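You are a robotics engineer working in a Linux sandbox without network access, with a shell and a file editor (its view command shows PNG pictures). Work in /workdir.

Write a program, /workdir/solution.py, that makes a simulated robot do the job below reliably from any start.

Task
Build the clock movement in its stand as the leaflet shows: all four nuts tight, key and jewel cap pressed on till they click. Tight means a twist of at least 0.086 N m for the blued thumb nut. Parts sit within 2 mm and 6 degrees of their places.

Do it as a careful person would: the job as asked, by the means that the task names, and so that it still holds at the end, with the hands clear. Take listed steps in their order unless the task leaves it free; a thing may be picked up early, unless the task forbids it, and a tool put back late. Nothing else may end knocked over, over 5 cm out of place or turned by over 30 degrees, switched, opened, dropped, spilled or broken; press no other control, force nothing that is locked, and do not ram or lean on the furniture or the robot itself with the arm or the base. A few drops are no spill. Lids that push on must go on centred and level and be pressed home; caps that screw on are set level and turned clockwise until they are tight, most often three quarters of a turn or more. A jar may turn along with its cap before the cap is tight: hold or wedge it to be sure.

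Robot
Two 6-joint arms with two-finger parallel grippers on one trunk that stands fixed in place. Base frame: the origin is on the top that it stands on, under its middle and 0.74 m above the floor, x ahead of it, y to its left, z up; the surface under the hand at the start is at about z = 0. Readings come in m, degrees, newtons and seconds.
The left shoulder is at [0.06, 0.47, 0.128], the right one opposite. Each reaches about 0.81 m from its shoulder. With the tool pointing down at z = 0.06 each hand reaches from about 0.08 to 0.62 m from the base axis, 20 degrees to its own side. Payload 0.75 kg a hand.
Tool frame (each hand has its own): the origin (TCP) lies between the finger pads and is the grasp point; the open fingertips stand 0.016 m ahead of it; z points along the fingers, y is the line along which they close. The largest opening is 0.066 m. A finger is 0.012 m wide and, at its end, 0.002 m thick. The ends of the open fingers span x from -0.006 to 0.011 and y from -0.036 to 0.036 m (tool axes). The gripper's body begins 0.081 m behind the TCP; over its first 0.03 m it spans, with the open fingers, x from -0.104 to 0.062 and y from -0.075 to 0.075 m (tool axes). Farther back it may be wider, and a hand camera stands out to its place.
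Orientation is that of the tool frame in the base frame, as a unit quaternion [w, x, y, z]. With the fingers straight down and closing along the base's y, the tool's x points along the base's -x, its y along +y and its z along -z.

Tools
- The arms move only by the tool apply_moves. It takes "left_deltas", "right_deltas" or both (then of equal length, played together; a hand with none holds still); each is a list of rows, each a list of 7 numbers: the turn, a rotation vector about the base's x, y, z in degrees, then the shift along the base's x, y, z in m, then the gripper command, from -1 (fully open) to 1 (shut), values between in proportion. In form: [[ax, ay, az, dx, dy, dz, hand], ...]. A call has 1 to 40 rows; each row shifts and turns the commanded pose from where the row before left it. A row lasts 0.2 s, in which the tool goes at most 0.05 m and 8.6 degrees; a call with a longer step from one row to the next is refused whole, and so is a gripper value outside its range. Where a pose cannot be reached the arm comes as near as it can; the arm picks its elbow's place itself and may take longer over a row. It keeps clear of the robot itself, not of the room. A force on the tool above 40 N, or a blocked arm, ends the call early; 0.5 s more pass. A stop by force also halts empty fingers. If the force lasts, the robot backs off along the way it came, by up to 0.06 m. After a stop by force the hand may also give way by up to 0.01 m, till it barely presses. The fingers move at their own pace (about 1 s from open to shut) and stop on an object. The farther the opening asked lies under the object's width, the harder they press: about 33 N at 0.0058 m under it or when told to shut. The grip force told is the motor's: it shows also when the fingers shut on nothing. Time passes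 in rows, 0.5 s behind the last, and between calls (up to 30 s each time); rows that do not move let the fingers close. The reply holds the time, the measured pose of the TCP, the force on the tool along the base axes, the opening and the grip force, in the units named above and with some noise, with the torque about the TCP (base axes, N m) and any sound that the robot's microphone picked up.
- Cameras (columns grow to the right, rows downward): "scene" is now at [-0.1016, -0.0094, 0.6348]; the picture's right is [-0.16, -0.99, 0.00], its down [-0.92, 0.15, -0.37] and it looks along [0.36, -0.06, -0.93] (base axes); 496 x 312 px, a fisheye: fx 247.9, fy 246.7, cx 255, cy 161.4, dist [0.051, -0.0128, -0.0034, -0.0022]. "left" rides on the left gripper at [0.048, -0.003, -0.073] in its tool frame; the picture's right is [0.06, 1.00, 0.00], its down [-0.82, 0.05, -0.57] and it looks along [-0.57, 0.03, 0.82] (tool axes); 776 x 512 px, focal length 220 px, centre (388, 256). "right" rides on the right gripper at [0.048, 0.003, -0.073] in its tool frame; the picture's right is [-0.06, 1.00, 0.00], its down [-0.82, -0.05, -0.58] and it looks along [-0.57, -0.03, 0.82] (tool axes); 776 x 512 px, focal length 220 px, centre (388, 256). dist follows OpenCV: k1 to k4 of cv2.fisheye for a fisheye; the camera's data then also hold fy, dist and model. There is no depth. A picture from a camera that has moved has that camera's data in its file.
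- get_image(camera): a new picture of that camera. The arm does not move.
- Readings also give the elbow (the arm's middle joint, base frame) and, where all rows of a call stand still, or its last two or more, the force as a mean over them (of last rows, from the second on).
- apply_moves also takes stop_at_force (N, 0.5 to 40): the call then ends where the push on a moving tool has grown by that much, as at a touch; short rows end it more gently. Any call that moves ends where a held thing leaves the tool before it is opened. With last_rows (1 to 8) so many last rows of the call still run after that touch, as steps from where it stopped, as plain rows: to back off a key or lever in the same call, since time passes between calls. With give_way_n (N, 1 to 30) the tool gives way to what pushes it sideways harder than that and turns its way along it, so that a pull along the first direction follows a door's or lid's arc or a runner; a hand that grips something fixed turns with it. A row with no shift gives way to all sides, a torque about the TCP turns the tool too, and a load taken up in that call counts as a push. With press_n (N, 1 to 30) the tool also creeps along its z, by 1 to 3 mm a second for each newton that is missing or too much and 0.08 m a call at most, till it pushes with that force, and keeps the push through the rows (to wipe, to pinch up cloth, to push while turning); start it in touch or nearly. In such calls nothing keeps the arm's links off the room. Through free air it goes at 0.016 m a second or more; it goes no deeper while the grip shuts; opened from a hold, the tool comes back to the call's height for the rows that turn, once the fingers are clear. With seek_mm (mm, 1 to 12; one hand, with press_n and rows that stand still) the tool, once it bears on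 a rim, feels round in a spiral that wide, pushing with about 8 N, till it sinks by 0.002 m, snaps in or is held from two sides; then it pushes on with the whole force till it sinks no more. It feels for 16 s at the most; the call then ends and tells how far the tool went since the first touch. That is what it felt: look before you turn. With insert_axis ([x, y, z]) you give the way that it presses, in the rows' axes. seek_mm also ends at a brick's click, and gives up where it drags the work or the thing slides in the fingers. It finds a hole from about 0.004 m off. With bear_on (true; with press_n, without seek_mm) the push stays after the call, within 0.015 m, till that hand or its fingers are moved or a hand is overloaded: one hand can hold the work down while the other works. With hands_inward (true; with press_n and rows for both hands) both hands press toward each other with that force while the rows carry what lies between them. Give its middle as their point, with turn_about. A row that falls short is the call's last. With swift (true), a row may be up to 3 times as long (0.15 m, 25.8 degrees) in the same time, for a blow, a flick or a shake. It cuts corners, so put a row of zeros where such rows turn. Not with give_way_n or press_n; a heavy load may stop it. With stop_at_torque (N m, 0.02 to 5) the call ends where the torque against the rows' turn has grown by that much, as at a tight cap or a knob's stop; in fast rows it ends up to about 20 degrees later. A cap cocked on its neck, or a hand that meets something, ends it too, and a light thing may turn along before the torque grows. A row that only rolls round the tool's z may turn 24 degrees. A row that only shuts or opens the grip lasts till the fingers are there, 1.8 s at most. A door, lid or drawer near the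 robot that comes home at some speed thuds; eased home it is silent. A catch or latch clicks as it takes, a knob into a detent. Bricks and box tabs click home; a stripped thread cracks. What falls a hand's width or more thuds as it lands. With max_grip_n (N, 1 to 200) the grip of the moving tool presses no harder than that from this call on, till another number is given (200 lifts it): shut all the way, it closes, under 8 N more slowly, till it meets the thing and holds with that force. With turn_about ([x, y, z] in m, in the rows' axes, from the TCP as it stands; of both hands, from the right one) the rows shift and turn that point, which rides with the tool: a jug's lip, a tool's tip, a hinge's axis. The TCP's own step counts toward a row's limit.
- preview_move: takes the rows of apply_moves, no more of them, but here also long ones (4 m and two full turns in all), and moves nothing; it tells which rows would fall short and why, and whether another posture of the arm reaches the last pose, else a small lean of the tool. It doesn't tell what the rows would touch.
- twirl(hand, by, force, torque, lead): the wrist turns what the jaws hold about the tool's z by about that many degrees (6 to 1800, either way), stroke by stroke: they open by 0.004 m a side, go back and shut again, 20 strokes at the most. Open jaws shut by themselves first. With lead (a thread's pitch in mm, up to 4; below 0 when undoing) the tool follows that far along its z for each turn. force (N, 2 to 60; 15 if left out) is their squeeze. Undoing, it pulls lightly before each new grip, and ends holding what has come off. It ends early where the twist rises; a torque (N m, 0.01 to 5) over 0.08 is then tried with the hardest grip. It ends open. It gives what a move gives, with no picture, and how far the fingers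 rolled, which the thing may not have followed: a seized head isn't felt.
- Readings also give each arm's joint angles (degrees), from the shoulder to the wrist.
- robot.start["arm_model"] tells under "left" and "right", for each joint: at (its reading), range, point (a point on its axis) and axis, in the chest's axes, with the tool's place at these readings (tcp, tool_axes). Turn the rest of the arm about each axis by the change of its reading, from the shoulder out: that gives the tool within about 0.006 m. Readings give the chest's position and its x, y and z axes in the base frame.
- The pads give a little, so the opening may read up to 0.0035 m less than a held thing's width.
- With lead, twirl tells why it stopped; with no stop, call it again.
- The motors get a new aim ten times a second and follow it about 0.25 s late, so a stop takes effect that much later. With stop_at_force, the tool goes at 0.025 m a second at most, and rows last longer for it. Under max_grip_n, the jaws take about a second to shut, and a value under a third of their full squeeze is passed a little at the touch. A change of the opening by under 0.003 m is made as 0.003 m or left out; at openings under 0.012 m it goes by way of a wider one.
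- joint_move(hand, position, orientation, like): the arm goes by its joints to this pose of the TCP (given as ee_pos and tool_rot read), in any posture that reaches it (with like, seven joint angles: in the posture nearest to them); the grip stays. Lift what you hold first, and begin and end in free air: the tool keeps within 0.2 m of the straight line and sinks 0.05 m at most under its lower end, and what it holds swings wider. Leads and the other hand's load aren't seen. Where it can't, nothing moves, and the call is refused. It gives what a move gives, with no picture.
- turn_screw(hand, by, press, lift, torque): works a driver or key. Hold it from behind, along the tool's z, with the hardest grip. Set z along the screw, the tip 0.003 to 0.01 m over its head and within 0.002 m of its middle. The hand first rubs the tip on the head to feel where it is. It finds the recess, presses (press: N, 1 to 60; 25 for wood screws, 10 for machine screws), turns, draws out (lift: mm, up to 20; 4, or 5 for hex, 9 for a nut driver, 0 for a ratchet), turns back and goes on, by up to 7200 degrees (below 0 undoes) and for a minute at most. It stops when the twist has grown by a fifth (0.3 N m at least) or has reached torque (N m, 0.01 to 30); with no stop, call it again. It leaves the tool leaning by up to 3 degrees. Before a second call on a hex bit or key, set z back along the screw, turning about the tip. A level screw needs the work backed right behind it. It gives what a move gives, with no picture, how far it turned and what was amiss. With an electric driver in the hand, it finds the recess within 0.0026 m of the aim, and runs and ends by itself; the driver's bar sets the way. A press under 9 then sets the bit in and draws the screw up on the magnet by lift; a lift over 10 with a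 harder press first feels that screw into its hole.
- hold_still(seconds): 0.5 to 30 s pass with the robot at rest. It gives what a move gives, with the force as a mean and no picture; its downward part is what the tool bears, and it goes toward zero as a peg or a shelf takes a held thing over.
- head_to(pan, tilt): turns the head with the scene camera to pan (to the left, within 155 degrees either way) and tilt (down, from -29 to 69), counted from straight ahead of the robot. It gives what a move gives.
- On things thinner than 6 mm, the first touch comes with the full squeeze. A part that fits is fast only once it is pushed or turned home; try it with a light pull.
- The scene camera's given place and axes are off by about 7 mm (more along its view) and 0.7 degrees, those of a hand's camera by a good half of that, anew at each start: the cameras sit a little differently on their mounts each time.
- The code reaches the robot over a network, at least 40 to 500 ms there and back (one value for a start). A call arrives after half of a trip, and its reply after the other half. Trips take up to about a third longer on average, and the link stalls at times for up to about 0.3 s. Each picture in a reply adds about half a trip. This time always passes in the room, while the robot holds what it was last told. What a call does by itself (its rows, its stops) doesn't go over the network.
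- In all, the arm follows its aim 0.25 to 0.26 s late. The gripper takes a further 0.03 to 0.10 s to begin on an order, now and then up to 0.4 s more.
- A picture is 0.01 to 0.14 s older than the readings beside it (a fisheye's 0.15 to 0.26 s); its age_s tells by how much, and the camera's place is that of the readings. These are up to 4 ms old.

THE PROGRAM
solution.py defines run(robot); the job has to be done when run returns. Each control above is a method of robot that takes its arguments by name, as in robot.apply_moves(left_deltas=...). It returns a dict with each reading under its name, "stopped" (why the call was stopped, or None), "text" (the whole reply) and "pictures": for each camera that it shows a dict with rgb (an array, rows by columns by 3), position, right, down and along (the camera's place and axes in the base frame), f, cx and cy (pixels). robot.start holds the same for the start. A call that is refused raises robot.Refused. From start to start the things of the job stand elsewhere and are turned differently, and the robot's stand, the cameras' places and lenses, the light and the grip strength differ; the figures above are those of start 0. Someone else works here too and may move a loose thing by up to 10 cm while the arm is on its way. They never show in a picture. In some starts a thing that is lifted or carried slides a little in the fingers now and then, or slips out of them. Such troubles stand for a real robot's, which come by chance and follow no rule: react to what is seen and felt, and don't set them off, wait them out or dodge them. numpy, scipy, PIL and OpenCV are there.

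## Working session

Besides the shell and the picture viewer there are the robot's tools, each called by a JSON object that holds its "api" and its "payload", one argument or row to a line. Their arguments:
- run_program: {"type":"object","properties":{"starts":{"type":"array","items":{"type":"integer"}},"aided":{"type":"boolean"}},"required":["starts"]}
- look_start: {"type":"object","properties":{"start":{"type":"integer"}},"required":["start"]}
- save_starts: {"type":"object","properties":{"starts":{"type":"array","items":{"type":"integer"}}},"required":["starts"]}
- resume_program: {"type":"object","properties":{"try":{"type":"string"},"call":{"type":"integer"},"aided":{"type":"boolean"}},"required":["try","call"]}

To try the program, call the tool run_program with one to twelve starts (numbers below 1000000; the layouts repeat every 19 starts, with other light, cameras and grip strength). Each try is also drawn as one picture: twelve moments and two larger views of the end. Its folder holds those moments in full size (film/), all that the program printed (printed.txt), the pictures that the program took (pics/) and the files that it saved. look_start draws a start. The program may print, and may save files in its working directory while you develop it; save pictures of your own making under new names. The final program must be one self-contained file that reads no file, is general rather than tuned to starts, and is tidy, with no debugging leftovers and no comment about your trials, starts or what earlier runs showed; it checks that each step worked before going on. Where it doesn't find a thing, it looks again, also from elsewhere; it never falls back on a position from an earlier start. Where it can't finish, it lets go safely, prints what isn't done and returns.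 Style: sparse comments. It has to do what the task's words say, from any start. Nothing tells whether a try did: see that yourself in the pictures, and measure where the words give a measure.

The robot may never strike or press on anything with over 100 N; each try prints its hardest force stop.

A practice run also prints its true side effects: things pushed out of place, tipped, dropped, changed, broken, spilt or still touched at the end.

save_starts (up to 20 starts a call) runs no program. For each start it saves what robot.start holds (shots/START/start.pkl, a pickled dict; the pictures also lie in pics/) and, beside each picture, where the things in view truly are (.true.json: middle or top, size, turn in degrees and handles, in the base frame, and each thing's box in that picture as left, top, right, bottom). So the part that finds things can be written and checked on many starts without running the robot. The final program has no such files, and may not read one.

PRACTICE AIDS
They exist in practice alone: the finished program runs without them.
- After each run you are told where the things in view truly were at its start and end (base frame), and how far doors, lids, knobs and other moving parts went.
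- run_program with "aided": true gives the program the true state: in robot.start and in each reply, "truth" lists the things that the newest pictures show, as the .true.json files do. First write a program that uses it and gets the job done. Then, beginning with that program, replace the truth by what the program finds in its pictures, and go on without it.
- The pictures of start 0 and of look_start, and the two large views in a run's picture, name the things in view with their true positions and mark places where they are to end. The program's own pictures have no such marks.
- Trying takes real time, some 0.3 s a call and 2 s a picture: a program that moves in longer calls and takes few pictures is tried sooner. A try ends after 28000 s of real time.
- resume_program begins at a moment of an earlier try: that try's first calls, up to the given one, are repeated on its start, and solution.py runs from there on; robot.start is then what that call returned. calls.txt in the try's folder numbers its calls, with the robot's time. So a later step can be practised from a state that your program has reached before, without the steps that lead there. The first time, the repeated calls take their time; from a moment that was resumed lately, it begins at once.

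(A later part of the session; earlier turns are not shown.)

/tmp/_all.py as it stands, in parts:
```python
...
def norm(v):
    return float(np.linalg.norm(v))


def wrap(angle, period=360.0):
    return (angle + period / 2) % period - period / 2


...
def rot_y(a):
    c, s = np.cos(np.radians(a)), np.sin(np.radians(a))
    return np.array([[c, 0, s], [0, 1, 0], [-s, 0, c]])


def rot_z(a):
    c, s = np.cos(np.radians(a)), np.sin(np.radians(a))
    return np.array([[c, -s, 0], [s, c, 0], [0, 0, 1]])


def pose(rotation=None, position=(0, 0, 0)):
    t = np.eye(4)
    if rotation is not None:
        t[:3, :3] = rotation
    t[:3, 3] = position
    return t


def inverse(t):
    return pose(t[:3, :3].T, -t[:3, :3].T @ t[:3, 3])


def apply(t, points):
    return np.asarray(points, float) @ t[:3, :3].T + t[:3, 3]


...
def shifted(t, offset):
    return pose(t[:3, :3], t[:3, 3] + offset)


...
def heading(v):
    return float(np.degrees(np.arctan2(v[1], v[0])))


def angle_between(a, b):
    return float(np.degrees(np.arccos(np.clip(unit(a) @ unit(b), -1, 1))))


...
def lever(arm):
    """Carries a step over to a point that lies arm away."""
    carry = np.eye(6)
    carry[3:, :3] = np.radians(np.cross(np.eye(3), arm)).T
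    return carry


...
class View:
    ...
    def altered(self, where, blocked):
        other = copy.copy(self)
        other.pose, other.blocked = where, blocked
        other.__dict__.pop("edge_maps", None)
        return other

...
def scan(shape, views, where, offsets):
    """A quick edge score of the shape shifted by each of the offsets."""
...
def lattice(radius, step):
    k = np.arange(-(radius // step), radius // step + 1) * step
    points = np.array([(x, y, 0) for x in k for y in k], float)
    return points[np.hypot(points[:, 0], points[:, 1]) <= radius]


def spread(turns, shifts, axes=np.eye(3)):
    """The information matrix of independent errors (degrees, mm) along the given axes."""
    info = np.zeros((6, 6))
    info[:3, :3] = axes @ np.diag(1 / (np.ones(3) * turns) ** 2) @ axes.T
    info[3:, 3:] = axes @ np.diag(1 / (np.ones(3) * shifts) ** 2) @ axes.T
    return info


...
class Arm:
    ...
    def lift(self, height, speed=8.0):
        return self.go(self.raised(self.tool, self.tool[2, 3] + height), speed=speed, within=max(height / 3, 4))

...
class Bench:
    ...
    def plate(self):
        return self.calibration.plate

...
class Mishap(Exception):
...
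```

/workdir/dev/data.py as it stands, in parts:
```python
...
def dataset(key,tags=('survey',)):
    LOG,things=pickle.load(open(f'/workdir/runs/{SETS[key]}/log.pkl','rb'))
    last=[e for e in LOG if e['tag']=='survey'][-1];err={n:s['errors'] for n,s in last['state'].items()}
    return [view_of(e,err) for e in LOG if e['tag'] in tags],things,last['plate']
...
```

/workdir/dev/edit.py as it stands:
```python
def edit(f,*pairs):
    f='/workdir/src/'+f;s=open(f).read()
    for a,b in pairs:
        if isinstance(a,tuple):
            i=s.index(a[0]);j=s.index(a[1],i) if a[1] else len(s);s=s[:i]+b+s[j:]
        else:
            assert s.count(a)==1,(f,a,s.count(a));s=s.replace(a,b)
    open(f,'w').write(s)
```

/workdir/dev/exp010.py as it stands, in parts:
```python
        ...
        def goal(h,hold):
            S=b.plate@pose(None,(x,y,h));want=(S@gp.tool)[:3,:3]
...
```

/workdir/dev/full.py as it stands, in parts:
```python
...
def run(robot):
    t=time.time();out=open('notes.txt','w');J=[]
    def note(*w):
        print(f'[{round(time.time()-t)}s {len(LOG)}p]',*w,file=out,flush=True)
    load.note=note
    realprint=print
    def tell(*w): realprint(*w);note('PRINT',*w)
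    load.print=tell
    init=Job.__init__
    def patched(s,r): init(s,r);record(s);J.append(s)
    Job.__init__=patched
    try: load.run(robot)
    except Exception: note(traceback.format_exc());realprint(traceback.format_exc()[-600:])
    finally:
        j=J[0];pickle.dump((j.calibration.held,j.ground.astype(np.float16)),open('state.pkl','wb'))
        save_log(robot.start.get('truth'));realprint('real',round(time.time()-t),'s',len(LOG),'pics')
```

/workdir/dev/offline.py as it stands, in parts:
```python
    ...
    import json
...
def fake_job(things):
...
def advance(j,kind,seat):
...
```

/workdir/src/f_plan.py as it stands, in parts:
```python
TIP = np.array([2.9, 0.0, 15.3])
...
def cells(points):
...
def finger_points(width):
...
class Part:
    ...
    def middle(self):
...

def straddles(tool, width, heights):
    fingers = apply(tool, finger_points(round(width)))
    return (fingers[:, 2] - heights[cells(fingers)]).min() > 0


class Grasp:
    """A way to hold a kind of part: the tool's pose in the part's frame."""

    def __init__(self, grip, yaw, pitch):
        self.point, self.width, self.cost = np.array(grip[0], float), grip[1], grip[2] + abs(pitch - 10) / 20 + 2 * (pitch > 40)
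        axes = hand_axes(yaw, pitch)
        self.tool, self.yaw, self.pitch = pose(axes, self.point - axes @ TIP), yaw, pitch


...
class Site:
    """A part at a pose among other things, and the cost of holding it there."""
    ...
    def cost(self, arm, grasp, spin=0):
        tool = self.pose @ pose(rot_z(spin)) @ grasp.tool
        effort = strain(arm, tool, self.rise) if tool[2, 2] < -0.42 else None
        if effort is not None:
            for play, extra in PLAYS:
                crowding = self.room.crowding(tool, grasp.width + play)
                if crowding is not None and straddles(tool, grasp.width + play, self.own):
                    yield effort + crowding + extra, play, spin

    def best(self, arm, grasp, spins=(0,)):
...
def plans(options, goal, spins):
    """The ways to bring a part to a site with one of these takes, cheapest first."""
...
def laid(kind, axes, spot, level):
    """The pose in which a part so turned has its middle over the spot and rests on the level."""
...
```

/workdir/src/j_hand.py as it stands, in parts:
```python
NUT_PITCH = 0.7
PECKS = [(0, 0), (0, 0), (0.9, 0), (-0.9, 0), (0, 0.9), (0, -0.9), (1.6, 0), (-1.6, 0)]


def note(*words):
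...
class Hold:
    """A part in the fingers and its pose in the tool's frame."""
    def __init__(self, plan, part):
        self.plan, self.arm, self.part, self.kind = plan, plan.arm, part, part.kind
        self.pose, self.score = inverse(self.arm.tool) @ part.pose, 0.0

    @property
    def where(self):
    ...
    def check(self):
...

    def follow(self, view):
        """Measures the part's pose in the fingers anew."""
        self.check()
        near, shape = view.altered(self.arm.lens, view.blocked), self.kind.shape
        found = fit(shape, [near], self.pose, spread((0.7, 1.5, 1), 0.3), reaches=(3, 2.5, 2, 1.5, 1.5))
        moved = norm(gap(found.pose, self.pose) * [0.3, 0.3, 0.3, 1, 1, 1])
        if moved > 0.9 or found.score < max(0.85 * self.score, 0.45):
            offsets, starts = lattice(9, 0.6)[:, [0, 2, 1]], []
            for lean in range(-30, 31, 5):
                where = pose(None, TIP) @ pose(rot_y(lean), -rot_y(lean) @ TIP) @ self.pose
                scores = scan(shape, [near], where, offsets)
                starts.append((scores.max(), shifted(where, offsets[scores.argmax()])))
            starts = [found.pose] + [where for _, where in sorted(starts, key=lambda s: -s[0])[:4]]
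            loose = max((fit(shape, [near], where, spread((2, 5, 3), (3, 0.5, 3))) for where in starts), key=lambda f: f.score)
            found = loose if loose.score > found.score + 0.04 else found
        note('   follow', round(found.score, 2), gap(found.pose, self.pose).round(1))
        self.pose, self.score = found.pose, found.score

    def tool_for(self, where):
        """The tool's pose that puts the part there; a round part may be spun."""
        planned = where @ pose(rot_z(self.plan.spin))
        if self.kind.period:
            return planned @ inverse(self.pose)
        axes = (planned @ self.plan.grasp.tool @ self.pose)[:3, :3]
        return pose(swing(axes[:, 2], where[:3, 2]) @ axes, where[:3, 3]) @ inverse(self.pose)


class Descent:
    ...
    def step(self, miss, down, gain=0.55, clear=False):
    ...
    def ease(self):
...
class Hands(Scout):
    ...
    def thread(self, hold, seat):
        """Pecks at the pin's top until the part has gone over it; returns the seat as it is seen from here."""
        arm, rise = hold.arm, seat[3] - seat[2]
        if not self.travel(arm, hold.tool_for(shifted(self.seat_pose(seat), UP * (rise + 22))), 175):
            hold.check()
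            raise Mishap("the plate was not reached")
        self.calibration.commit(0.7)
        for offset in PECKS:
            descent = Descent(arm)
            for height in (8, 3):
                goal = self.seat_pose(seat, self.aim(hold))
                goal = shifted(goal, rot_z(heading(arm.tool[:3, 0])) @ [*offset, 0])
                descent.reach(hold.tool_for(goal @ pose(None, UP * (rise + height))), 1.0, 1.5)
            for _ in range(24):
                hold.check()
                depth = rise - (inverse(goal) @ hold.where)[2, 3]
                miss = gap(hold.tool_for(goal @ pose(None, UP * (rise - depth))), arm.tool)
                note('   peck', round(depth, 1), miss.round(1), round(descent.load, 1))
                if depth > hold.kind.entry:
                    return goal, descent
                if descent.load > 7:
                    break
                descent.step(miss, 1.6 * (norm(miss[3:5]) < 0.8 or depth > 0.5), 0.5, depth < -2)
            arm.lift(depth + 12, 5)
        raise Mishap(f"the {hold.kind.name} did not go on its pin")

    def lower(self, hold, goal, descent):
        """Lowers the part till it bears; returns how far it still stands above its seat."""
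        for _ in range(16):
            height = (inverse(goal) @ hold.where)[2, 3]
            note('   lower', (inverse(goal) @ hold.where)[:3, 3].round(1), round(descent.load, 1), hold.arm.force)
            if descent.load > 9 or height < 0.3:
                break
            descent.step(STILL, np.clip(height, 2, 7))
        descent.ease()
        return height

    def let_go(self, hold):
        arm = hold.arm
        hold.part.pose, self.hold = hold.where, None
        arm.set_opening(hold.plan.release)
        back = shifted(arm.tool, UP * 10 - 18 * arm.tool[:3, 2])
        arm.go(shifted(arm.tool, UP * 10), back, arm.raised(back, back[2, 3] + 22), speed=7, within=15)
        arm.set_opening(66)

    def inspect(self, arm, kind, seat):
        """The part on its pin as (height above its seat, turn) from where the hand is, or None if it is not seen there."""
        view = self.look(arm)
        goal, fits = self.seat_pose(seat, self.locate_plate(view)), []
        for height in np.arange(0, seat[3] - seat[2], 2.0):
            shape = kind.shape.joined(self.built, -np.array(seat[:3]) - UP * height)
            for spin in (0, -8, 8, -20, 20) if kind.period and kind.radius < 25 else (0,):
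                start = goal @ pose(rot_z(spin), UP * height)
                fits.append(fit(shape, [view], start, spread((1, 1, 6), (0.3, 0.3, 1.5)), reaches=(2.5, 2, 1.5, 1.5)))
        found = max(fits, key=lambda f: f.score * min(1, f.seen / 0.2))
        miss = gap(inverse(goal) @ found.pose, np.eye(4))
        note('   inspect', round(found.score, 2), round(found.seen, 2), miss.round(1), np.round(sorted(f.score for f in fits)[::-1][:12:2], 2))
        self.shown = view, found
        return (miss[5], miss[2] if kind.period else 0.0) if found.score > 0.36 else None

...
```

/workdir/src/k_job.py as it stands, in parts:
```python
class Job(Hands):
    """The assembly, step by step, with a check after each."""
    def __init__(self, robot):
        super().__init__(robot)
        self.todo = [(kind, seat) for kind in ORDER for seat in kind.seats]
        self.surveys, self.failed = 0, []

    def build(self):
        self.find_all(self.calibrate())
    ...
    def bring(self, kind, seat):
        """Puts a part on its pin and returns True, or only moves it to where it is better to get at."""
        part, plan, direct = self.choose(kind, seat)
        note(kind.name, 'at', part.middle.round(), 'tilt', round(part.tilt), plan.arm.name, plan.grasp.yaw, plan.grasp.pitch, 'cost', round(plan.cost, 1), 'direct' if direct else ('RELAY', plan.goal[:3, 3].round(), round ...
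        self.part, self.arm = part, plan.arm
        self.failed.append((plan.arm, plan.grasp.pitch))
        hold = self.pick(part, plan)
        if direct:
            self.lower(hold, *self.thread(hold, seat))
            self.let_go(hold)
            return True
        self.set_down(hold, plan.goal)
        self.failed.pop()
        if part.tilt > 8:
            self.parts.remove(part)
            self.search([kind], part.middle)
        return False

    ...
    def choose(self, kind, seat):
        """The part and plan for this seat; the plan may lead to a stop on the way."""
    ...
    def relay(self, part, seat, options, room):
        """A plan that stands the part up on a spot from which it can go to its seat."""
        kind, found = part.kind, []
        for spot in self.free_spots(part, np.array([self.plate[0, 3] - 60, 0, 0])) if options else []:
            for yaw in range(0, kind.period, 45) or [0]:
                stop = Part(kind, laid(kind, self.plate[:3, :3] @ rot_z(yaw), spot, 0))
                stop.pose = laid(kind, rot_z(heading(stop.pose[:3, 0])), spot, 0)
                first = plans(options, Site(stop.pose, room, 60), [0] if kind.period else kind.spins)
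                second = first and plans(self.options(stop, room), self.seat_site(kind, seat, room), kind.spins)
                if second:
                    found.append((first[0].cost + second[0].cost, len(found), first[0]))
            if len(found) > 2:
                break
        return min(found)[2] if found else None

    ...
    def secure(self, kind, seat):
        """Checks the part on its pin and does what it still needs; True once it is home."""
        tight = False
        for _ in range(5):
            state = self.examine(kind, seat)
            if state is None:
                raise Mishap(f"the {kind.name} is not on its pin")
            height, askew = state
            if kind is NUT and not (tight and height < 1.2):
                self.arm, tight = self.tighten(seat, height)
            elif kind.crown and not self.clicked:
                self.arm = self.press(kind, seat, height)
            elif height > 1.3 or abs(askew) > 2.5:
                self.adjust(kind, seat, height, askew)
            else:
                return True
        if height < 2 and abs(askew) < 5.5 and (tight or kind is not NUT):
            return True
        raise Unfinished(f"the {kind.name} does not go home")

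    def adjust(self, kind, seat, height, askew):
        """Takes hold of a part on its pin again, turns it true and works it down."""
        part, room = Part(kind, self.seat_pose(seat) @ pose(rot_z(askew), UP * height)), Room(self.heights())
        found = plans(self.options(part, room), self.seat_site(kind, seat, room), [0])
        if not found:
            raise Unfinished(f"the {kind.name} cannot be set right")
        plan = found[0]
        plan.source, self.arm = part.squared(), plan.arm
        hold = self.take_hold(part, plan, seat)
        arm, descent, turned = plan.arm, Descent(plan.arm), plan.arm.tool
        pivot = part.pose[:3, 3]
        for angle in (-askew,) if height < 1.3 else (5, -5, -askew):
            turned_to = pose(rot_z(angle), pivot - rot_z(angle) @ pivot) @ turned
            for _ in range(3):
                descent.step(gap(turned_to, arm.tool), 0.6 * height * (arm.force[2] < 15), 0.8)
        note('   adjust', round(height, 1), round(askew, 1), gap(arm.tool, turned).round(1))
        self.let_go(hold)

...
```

View /workdir/v/a.png

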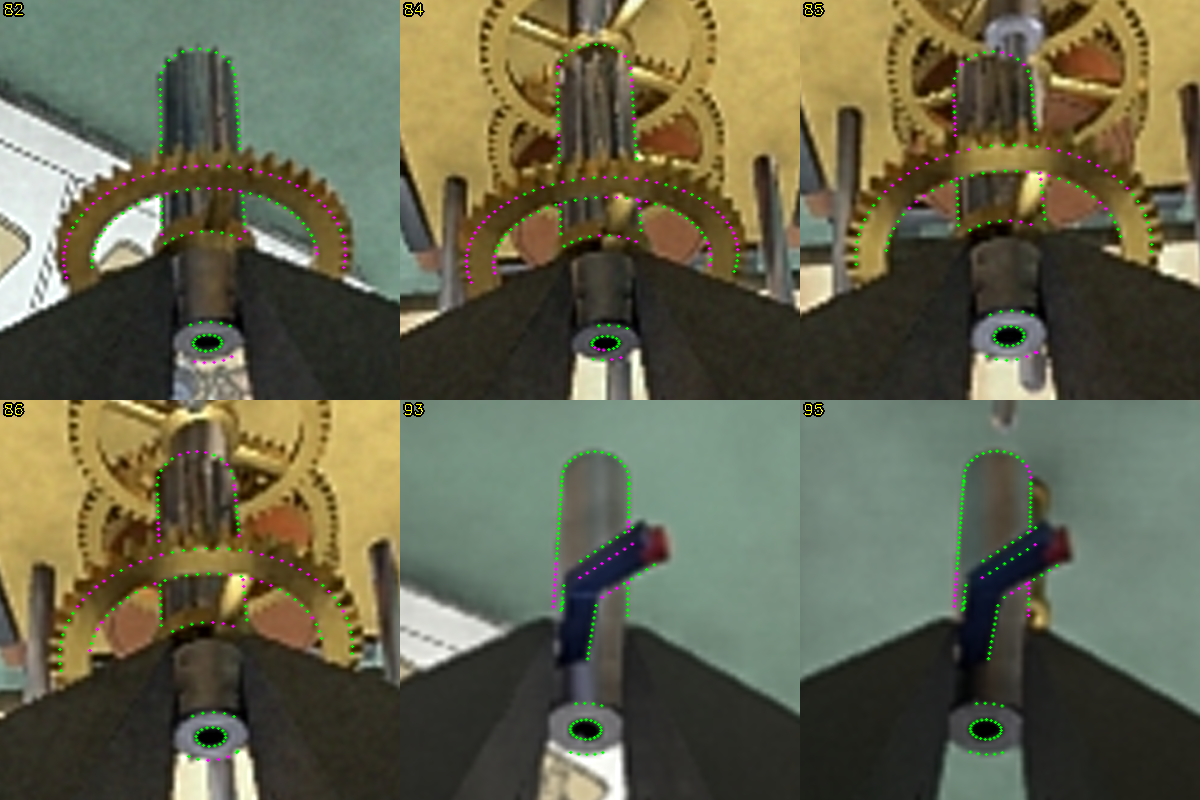

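```bash
cd /workdir/dev; python - <<'E'
from edit import edit
edit('j_hand.py',
("NUT_PITCH = 0.7\n","NUT_PITCH = 0.7\nPINCH = TIP - [0, 0, 2.5]\n"),
("""        self.pose, self.score = inverse(self.arm.tool) @ part.pose, 0.0
""","""        self.pose = self.settled = inverse(self.arm.tool) @ part.pose
"""),
(("    def follow(self, view):","    def tool_for"),'''    def follow(self, view):
        """Measures the part's pose in the fingers anew; it may have swivelled, spun or slid."""
        self.check()
        near, shape, slides = view.altered(self.arm.lens, view.blocked), self.kind.shape, lattice(9, 0.6)[:, [0, 2, 1]]

        def refined(where, turns, shifts):
            carry = lever(PINCH - where[:3, 3])
            return fit(shape, [near], where, carry.T @ spread(turns, shifts) @ carry, reaches=(3, 2.5, 2, 1.5, 1.5))

        turned = [pose(rot_y(lean), PINCH - rot_y(lean) @ PINCH) @ self.settled for lean in range(-42, 43, 3)]
        if self.kind in (ANCHOR, KEY):
            turned += [self.settled @ pose(rot_z(spin)) for spin in range(-90, 91, 8)]
        scores = np.array([scan(shape, [near], where, slides) for where in turned])
        in_place = scores[:, np.linalg.norm(slides, axis=1) < 0.7].max(1)
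        tries = [(0, refined(self.settled, (0.7, 1, 1.5), 0.35))]
        tries += [(0.045, refined(turned[k], (1, 5, 4), 0.35)) for k in np.argsort(-in_place)[:3]]
        tries += [(0.09, refined(shifted(turned[k], slides[scores[k].argmax()]), (2, 3, 3), (1.5, 0.5, 1.5)))
                  for k in np.argsort(-scores.max(1))[:5]]
        doubt, found = max(tries, key=lambda pair: pair[1].score - pair[0])
        note('   follow', doubt, round(found.score, 2), gap(found.pose, self.pose)[:3].round(1), (apply(found.pose @ inverse(self.pose), PINCH) - PINCH).round(1), np.round([f.score for _, f in tries], 2))
        self.pose = found.pose
        if doubt:
            self.settled = found.pose

'''),
("            arm.lift(depth + 12, 5)\n","            arm.lift(depth + 12, 15)\n"),
(("    def lower(self, hold","    def let_go"),'''    def lower(self, hold, goal, descent):
        """Lowers the part till it bears; returns how far it still stands above its seat."""
        heights = [np.inf, (inverse(goal) @ hold.where)[2, 3]]
        for _ in range(20):
            note('   lower', (inverse(goal) @ hold.where)[:3, 3].round(1), round(descent.load, 1), hold.arm.force)
            if descent.load > (7 if heights[-2] - heights[-1] < 0.8 else 15) or heights[-1] < 0.3:
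                break
            descent.step(STILL, np.clip(heights[-1], 2, 7))
            heights.append((inverse(goal) @ hold.where)[2, 3])
        descent.ease()
        return heights[-1]

    def put_on(self, hold, seat):
        for _ in range(3):
            height = self.lower(hold, *self.thread(hold, seat))
            hold.check()
            if height < 6.5:
                return self.let_go(hold)
            hold.arm.lift(seat[3] - seat[2] - height + 15, 10)
        raise Mishap(f"the {hold.kind.name} does not go down its pin")

'''),
("""            for spin in (0, -8, 8, -20, 20) if kind.period and kind.radius < 25 else (0,):
                start = goal @ pose(rot_z(spin), UP * height)
                fits.append(fit(shape, [view], start, spread((1, 1, 6), (0.3, 0.3, 1.5)), reaches=(2.5, 2, 1.5, 1.5)))
""","""            spins = range(0, kind.period, 6) if kind in (ANCHOR, KEY) else [0]
            starts = [goal @ pose(rot_z(spin), UP * height) for spin in spins]
            for start in sorted(starts, key=lambda where: -scan(shape, [view], where, np.zeros((1, 3)))[0])[:2]:
                fits.append(fit(shape, [view], start, spread((1, 1, 6), (0.3, 0.3, 1.5)), reaches=(2.5, 2, 1.5, 1.5)))
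"""),
("""        self.shown = view, found
        return (miss[5], miss[2] if kind.period else 0.0)""","""        return (miss[5], wrap(miss[2], kind.period) if kind.period else 0.0)"""),
)
edit('k_job.py',
("""            self.lower(hold, *self.thread(hold, seat))
            self.let_go(hold)
""","""            self.put_on(hold, seat)
"""),
("""                stop.pose = laid(kind, rot_z(heading(stop.pose[:3, 0])), spot, 0)
                first = plans(options, Site(stop.pose, room, 60), [0] if kind.period else kind.spins)
""","""                first = plans(options, Site(stop.pose, room, 60), kind.spins)
"""),
("laid(kind, self.plate[:3, :3] @ rot_z(yaw), spot, 0)","laid(kind, rot_z(heading(self.plate[:3, 0]) + yaw), spot, 0)"),
("height > 1.3 or abs(askew) > 2.5","height > 1.8 or abs(askew) > 2.5"),
("if height < 1.3 else (5","if height < 1.8 else (5"),
("        self.surveys, self.failed = 0, []\n","        self.surveys, self.failed = 0, []\n        self.arm, self.part = self.arms[0], None\n"),
)
edit('f_plan.py',
(("def straddles","class Grasp"),'''def clearance(tool, width, heights):
    fingers = apply(tool, finger_points(round(width)))
    return (fingers[:, 2] - heights[cells(fingers)]).min()


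'''),
("""                if crowding is not None and straddles(tool, grasp.width + play, self.own):
                    yield effort + crowding + extra, play, spin
""","""                if crowding is not None and clearance(tool, grasp.width + play, self.own) > 0:
                    grazing = np.clip(3 - clearance(tool, grasp.width + 4, self.own), 0, 3)
                    yield effort + crowding + extra + grazing, play, spin
"""))
edit('../dev/full.py',("    Job.__init__=patched\n","""    Job.__init__=patched
    follow=Hold.follow
    def follow2(s,view):
        LOG[-1].update(kind=s.kind.name,before=s.settled.copy());follow(s,view);LOG[-1]['after']=s.pose.copy()
    Hold.follow=follow2
"""))
E
cat > /tmp/p1.py <<'E'
import sys;sys.path.insert(0,'/workdir/dev')
from offline import *
for n in map(int,sys.argv[1:]):
    j=fake_job(dataset(n)[1]);t=time.time();out=[]
    for kind,seat in j.todo:
        if any(p.kind is kind for p in j.parts):
          for _ in range(3):
            try: part,plan,direct=j.choose(kind,seat)
            except Unfinished as e: out.append('FAIL '+kind.name+str([p.middle.round() for p in j.parts if p.kind is kind]));j.parts.remove([p for p in j.parts if p.kind is kind][0]);break
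            if direct:
                out.append(f'{kind.name[:5]} {plan.cost:.0f} y{plan.grasp.yaw*bool(kind.period)} p{plan.grasp.pitch}')
                j.parts.remove(part);break
            out.append(f'RELAY {kind.name} {plan.cost:.0f} t{angle_between(plan.goal[:3,2],UP):.0f}');part.pose=plan.goal
        advance(j,kind,seat)
    print(n,j.plate[:2,3].round(),round(time.time()-t),'s',', '.join(out),flush=True)
E
timeout 550 python -u /tmp/p1.py 6 9 21 22 23 30 31 33 2>&1 | tail -30
```

```text
6 [290.   0.] 7 s sprin 0 y0 p10, large 0 y0 p10, mediu 0 y0 p10, small 1 y0 p10, escap 2 y0 p10, palle 3 y0 p10, pilla 1 y0 p10, pilla 2 y0 p20, pilla 0 y0 p10, pilla 0 y0 p10, cross 1 y90 p10, strai 1 y90 p20, thumb 1 y0 p20, thumb 1 y0 p20, thumb 0 y0 p10, thumb 0 y0 p10, balan 1 y0 p20, ratch 3 y0 p10, jewel 0 y0 p10, windi 8 y90 p-55
9 [ 240. -100.] 7 s sprin 1 y0 p10, large 1 y0 p20, mediu 1 y0 p20, small 2 y0 p20, escap 5 y0 p32, palle 1 y195 p10, pilla 0 y0 p10, pilla 0 y0 p10, pilla 0 y0 p10, pilla 1 y0 p20, cross 0 y90 p10, strai 0 y90 p10, thumb 0 y0 p10, thumb 0 y0 p10, thumb 0 y0 p10, thumb 0 y0 p10, balan 1 y0 p20, ratch 3 y0 p10, jewel 0 y0 p10, RELAY winding key 7 t5, windi 1 y0 p20
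21 [290.   0.] 7 s sprin 1 y0 p10, large 0 y0 p10, mediu 0 y0 p10, small 1 y0 p10, escap 2 y0 p10, palle 3 y0 p10, pilla 1 y0 p20, pilla 2 y0 p20, pilla 0 y0 p10, pilla 0 y0 p10, cross 0 y90 p10, strai 1 y90 p10, thumb 1 y0 p20, thumb 1 y0 p20, thumb 0 y0 p10, thumb 0 y0 p10, balan 1 y0 p20, ratch 2 y0 p0, jewel 0 y0 p10, RELAY winding key 11 t10, FAIL winding key[array([471., 120.,  40.])]
22 [290.   0.] 7 s sprin 1 y0 p10, large 0 y0 p10, mediu 0 y0 p10, small 1 y0 p10, escap 2 y0 p10, palle 3 y45 p10, pilla 1 y0 p20, pilla 2 y0 p20, pilla 0 y0 p10, pilla 0 y0 p10, cross 0 y90 p10, strai 1 y90 p10, thumb 1 y0 p20, thumb 1 y0 p20, thumb 0 y0 p10, thumb 6 y0 p-62, balan 1 y0 p20, ratch 2 y0 p0, jewel 0 y0 p10, windi 7 y90 p-62
23 [ 290. -100.] 7 s sprin 1 y0 p10, large 1 y0 p20, mediu 2 y0 p32, small 0 y0 p10, escap 6 y0 p32, palle 2 y165 p20, pilla 0 y0 p10, pilla 0 y0 p10, pilla 0 y0 p10, pilla 1 y0 p-10, cross 0 y90 p10, strai 0 y90 p10, thumb 0 y0 p10, thumb 0 y0 p10, thumb 0 y0 p10, thumb 0 y0 p10, balan 2 y0 p32, ratch 2 y0 p0, jewel 0 y0 p10, windi 7 y90 p-62
30 [290.   0.] 6 s sprin 1 y0 p10, large 0 y0 p10, mediu 0 y0 p10, small 1 y0 p10, escap 2 y0 p10, palle 3 y45 p10, pilla 1 y0 p20, pilla 2 y0 p20, pilla 0 y0 p10, pilla 0 y0 p10, cross 0 y90 p10, strai 1 y90 p10, thumb 1 y0 p20, thumb 1 y0 p20, thumb 0 y0 p10, thumb 0 y0 p10, balan 1 y0 p20, ratch 2 y0 p10, jewel 0 y0 p10, RELAY winding key 17 t30, FAIL winding key[array([489., 221.,  40.])]
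31 [240. -50.] 8 s sprin 1 y0 p10, large 0 y0 p10, mediu 1 y0 p10, small 1 y0 p20, escap 3 y0 p20, palle 4 y15 p20, pilla 0 y0 p10, pilla 0 y0 p10, pilla 0 y0 p10, pilla 0 y0 p10, cross 0 y90 p10, strai 1 y90 p10, thumb 0 y0 p10, thumb 0 y0 p10, thumb 0 y0 p10, thumb 2 y0 p32, balan 2 y0 p32, ratch 2 y0 p10, jewel 0 y0 p10, RELAY winding key 9 t5, windi 0 y180 p10
33 [290.   0.] 8 s sprin 0 y0 p10, large 0 y0 p10, mediu 0 y0 p10, small 1 y0 p10, escap 2 y0 p10, RELAY pallet anchor 3 t0, palle 1 y165 p10, pilla 0 y0 p10, pilla 2 y0 p20, pilla 0 y0 p10, pilla 0 y0 p10, cross 0 y90 p10, strai 1 y90 p10, thumb 0 y0 p10, thumb 1 y0 p20, thumb 0 y0 p10, thumb 0 y0 p10, balan 1 y0 p20, ratch 2 y0 p10, jewel 0 y0 p10, windi 9 y270 p55
```

{"api": "run_program", "payload": {
  "starts": [6,7,2,11]
}}

```text
start 6: the program ran to its end; ended at 1085 s after 764 calls; force stops 0; side effects: none; picture: runs/027_start6/film.png
truly, at the start (base frame, m): spring barrel middle [0.13, 0.078, 0.01], turned 97.0 degrees; large clock wheel middle [0.189, 0.347, 0.019], turned -147.0 degrees; medium clock wheel middle [0.385, 0.195, 0.027], turned 103.0 degrees; small clock wheel middle [0.192, 0.188, 0.019], turned -75.0 degrees; escape wheel middle [0.437, 0.308, 0.019], turned -173.0 degrees; pallet anchor middle [0.451, 0.102, 0.019], turned 8.0 degrees; brass pillar middle [0.191, -0.201, 0.027], turned 103.0 degrees; brass pillar middle [0.516, -0.23, 0.019], turned -1.0 degrees; brass pillar middle [0.317, -0.135, 0.019], turned -55.0 degrees; brass pillar middle [0.404, -0.3, 0.019], turned 13.0 degrees; straight bridge middle [0.447, 0.036, 0.02], turned -95.0 degrees; cross bridge middle [0.438, -0.061, 0.021], turned -95.0 degrees; ratchet wheel middle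 [0.358, 0.011, 0.004], turned -97.0 degrees; balance wheel middle [0.477, 0.18, 0.005], turned 83.0 degrees; blued thumb nut middle [0.477, -0.168, 0.006], turned -55.0 degrees; blued thumb nut middle [0.23, -0.293, 0.014], turned -10.0 degrees
truly, at the end (base frame, m): spring barrel middle [0.29, 0.05, 0.034], turned 173.0 degrees; large clock wheel middle [0.29, 0.022, 0.043], turned 133.0 degrees; medium clock wheel middle [0.29, -0.002, 0.043], turned 97.0 degrees; small clock wheel middle [0.289, -0.024, 0.043], turned -84.0 degrees; escape wheel middle [0.289, -0.043, 0.043], turned 142.0 degrees; pallet anchor middle [0.29, -0.058, 0.043], turned -91.0 degrees; brass pillar middle [0.256, 0.05, 0.043], turned 49.0 degrees; brass pillar middle [0.322, 0.05, 0.043], turned -113.0 degrees; brass pillar middle [0.257, -0.013, 0.043], turned 36.0 degrees; straight bridge middle [0.447, 0.036, 0.02], turned -95.0 degrees; cross bridge middle [0.438, -0.061, 0.021], turned -95.0 degrees; ratchet wheel middle [0.358, 0.011, 0.004], turned -97.0 degrees; balance wheel middle [0.477, 0.18, 0.005], turned 83.0 degrees; blued thumb nut middle [0.477, -0.168, 0.006], turned -55.0 degrees; blued thumb nut middle [0.23, -0.293, 0.014], turned -10.0 degrees; blued thumb nut middle [0.437, -0.211, 0.006], turned 112.0 degrees
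Stopped: the cross bridge cannot be got at. Not done: cross bridge, straight bridge, thumb nut, thumb nut, thumb nut, thumb nut, balance wheel, ratchet wheel, jewel cap, winding key.
real 523 s 123 pics

start 7: the program ran to its end; ended at 762 s after 445 calls; force stops 0; side effects: none; picture: runs/027_start7/film.png
truly, at the start (base frame, m): spring barrel middle [0.256, 0.256, 0.01], turned 57.0 degrees; large clock wheel middle [0.401, 0.186, 0.027], turned -6.0 degrees; medium clock wheel middle [0.186, -0.161, 0.019], turned -106.0 degrees; small clock wheel middle [0.456, 0.025, 0.019], turned -145.0 degrees; escape wheel middle [0.175, -0.022, 0.019], turned -163.0 degrees; pallet anchor middle [0.383, 0.261, 0.019], turned -36.0 degrees; brass pillar middle [0.171, 0.028, 0.019], turned 29.0 degrees; brass pillar middle [0.374, -0.273, 0.019], turned 3.0 degrees; straight bridge middle [0.423, -0.074, 0.02], turned -98.0 degrees; cross bridge middle [0.41, -0.169, 0.021], turned -98.0 degrees; ratchet wheel middle [0.327, 0.034, 0.012], turned -10.0 degrees; balance wheel middle [0.131, 0.101, 0.005], turned 3.0 degrees; blued thumb nut middle [0.41, -0.355, 0.006], turned 129.0 degrees; blued thumb nut middle [0.408, -0.315, 0.006], turned -4.0 degrees; blued thumb nut middle [0.226, -0.452, 0.006], turned -19.0 degrees; winding key middle [0.241, 0.056, 0.013], turned -151.0 degrees
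truly, at the end (base frame, m): spring barrel middle [0.29, -0.05, 0.034], turned 74.0 degrees; large clock wheel middle [0.29, -0.078, 0.043], turned -55.0 degrees; medium clock wheel middle [0.29, -0.103, 0.043], turned -122.0 degrees; small clock wheel middle [0.29, -0.125, 0.043], turned -124.0 degrees; escape wheel middle [0.171, -0.089, 0.019], turned -177.0 degrees; brass pillar middle [0.156, -0.215, 0.019], turned -173.0 degrees; brass pillar middle [0.171, 0.028, 0.019], turned 29.0 degrees; brass pillar middle [0.066, -0.195, 0.019], turned -32.0 degrees; brass pillar middle [0.374, -0.273, 0.019], turned 3.0 degrees; straight bridge middle [0.423, -0.074, 0.02], turned -98.0 degrees; cross bridge middle [0.41, -0.169, 0.021], turned -98.0 degrees; ratchet wheel middle [0.327, 0.034, 0.012], turned -10.0 degrees; balance wheel middle [0.131, 0.101, 0.005], turned 3.0 degrees; blued thumb nut middle [0.41, -0.355, 0.006], turned 129.0 degrees; blued thumb nut middle [0.408, -0.315, 0.006], turned -4.0 degrees; blued thumb nut middle [0.156, -0.322, 0.006], turned 6.0 degrees
Stopped: row 1 steps farther than a row can; nothing moved. Not done: escape wheel, pallet anchor, pillar, pillar, pillar, pillar, cross bridge, straight bridge, thumb nut, thumb nut, thumb nut, thumb nut, balance wheel, ratchet wheel, jewel cap, winding key.
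real 397 s 90 pics

start 2: the program ran to its end; ended at 2654 s after 1931 calls; force stops 0; side effects: none; picture: runs/027_start2/film.png
truly, at the start (base frame, m): spring barrel middle [0.174, 0.022, 0.01], turned 125.0 degrees; large clock wheel middle [0.443, 0.325, 0.019], turned -13.0 degrees; medium clock wheel middle [0.133, 0.112, 0.019], turned 26.0 degrees; small clock wheel middle [0.111, 0.326, 0.019], turned 47.0 degrees; escape wheel middle [0.29, 0.201, 0.027], turned 177.0 degrees; pallet anchor middle [0.215, 0.263, 0.027], turned -10.0 degrees; brass pillar middle [0.259, -0.141, 0.027], turned 41.0 degrees; brass pillar middle [0.49, -0.265, 0.019], turned -10.0 degrees; brass pillar middle [0.411, -0.282, 0.019], turned 38.0 degrees; brass pillar middle [0.205, -0.233, 0.019], turned 106.0 degrees; straight bridge middle [0.438, 0.036, 0.02], turned -97.0 degrees; cross bridge middle [0.426, -0.06, 0.021], turned -97.0 degrees; ratchet wheel middle [0.474, 0.223, 0.004], turned -98.0 degrees; balance wheel middle [0.414, 0.11, 0.006], turned 30.0 degrees; blued thumb nut middle [0.376, -0.164, 0.006], turned 123.0 degrees; blued thumb nut middle [0.129, -0.226, 0.006], turned -113.0 degrees
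truly, at the end (base frame, m): spring barrel middle [0.29, 0.05, 0.034], turned -146.0 degrees; large clock wheel middle [0.29, 0.021, 0.043], turned -71.0 degrees; medium clock wheel middle [0.29, -0.003, 0.043], turned 40.0 degrees; small clock wheel middle [0.29, -0.025, 0.043], turned -84.0 degrees; escape wheel middle [0.289, -0.044, 0.043], turned 110.0 degrees; pallet anchor middle [0.29, -0.058, 0.043], turned -98.0 degrees; brass pillar middle [0.257, -0.014, 0.043], turned 53.0 degrees; brass pillar middle [0.323, -0.014, 0.043], turned 102.0 degrees; straight bridge middle [0.29, 0.05, 0.064], turned -89.0 degrees; cross bridge middle [0.29, -0.021, 0.064], turned -90.0 degrees; ratchet wheel middle [0.29, 0.05, 0.071], turned -174.0 degrees; balance wheel middle [0.29, -0.063, 0.071], turned 21.0 degrees; blued thumb nut middle [0.323, 0.05, 0.072], turned 120.0 degrees; blued thumb nut middle [0.323, -0.014, 0.072], turned -88.0 degrees; blued thumb nut middle [0.257, -0.014, 0.072], turned -167.0 degrees; winding key middle [0.147, -0.082, 0.005], turned 144.0 degrees
Trying again: the plate was not seen.
Stopped: row 1 steps farther than a row can; nothing moved. Not done: winding key.
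real 1361 s 217 pics

start 11: the program ran to its end; ended at 980 s after 560 calls; force stops 0; side effects: none; picture: runs/027_start11/film.png
truly, at the start (base frame, m): spring barrel middle [0.1, -0.129, 0.01], turned -41.0 degrees; large clock wheel middle [0.182, 0.001, 0.019], turned -118.0 degrees; medium clock wheel middle [0.382, 0.295, 0.027], turned 85.0 degrees; small clock wheel middle [0.374, 0.107, 0.019], turned 48.0 degrees; escape wheel middle [0.484, 0.117, 0.019], turned 174.0 degrees; pallet anchor middle [0.125, 0.255, 0.019], turned 89.0 degrees; brass pillar middle [0.421, -0.322, 0.019], turned -153.0 degrees; brass pillar middle [0.263, -0.376, 0.019], turned 61.0 degrees; brass pillar middle [0.417, -0.235, 0.019], turned 37.0 degrees; straight bridge middle [0.43, 0.04, 0.02], turned -90.0 degrees; cross bridge middle [0.43, -0.057, 0.021], turned -90.0 degrees; ratchet wheel middle [0.227, 0.151, 0.01], turned 103.0 degrees; balance wheel middle [0.171, 0.2, 0.005], turned -115.0 degrees; blued thumb nut middle [0.407, -0.173, 0.006], turned -113.0 degrees; blued thumb nut middle [0.496, -0.24, 0.006], turned -171.0 degrees; blued thumb nut middle [0.357, -0.116, 0.006], turned -82.0 degrees
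truly, at the end (base frame, m): spring barrel middle [0.29, 0.051, 0.034], turned -134.0 degrees; large clock wheel middle [0.29, 0.022, 0.043], turned -113.0 degrees; medium clock wheel middle [0.29, -0.002, 0.043], turned 54.0 degrees; small clock wheel middle [0.29, -0.024, 0.043], turned 34.0 degrees; escape wheel middle [0.29, -0.043, 0.043], turned 145.0 degrees; pallet anchor middle [0.14, -0.041, 0.019], turned -58.0 degrees; brass pillar middle [0.421, -0.322, 0.019], turned -153.0 degrees; brass pillar middle [0.263, -0.376, 0.019], turned 61.0 degrees; brass pillar middle [0.106, -0.212, 0.019], turned 28.0 degrees; brass pillar middle [0.417, -0.235, 0.019], turned 37.0 degrees; straight bridge middle [0.43, 0.04, 0.02], turned -90.0 degrees; cross bridge middle [0.43, -0.057, 0.021], turned -90.0 degrees; ratchet wheel middle [0.227, 0.151, 0.01], turned 103.0 degrees; balance wheel middle [0.171, 0.2, 0.005], turned -115.0 degrees; blued thumb nut middle [0.407, -0.173, 0.006], turned -113.0 degrees; blued thumb nut middle [0.496, -0.24, 0.006], turned -171.0 degrees
Stopped: row 1 steps farther than a row can; nothing moved. Not done: pallet anchor, pillar, pillar, pillar, pillar, cross bridge, straight bridge, thumb nut, thumb nut, thumb nut, thumb nut, balance wheel, ratchet wheel, jewel cap, winding key.
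real 426 s 96 pics
```

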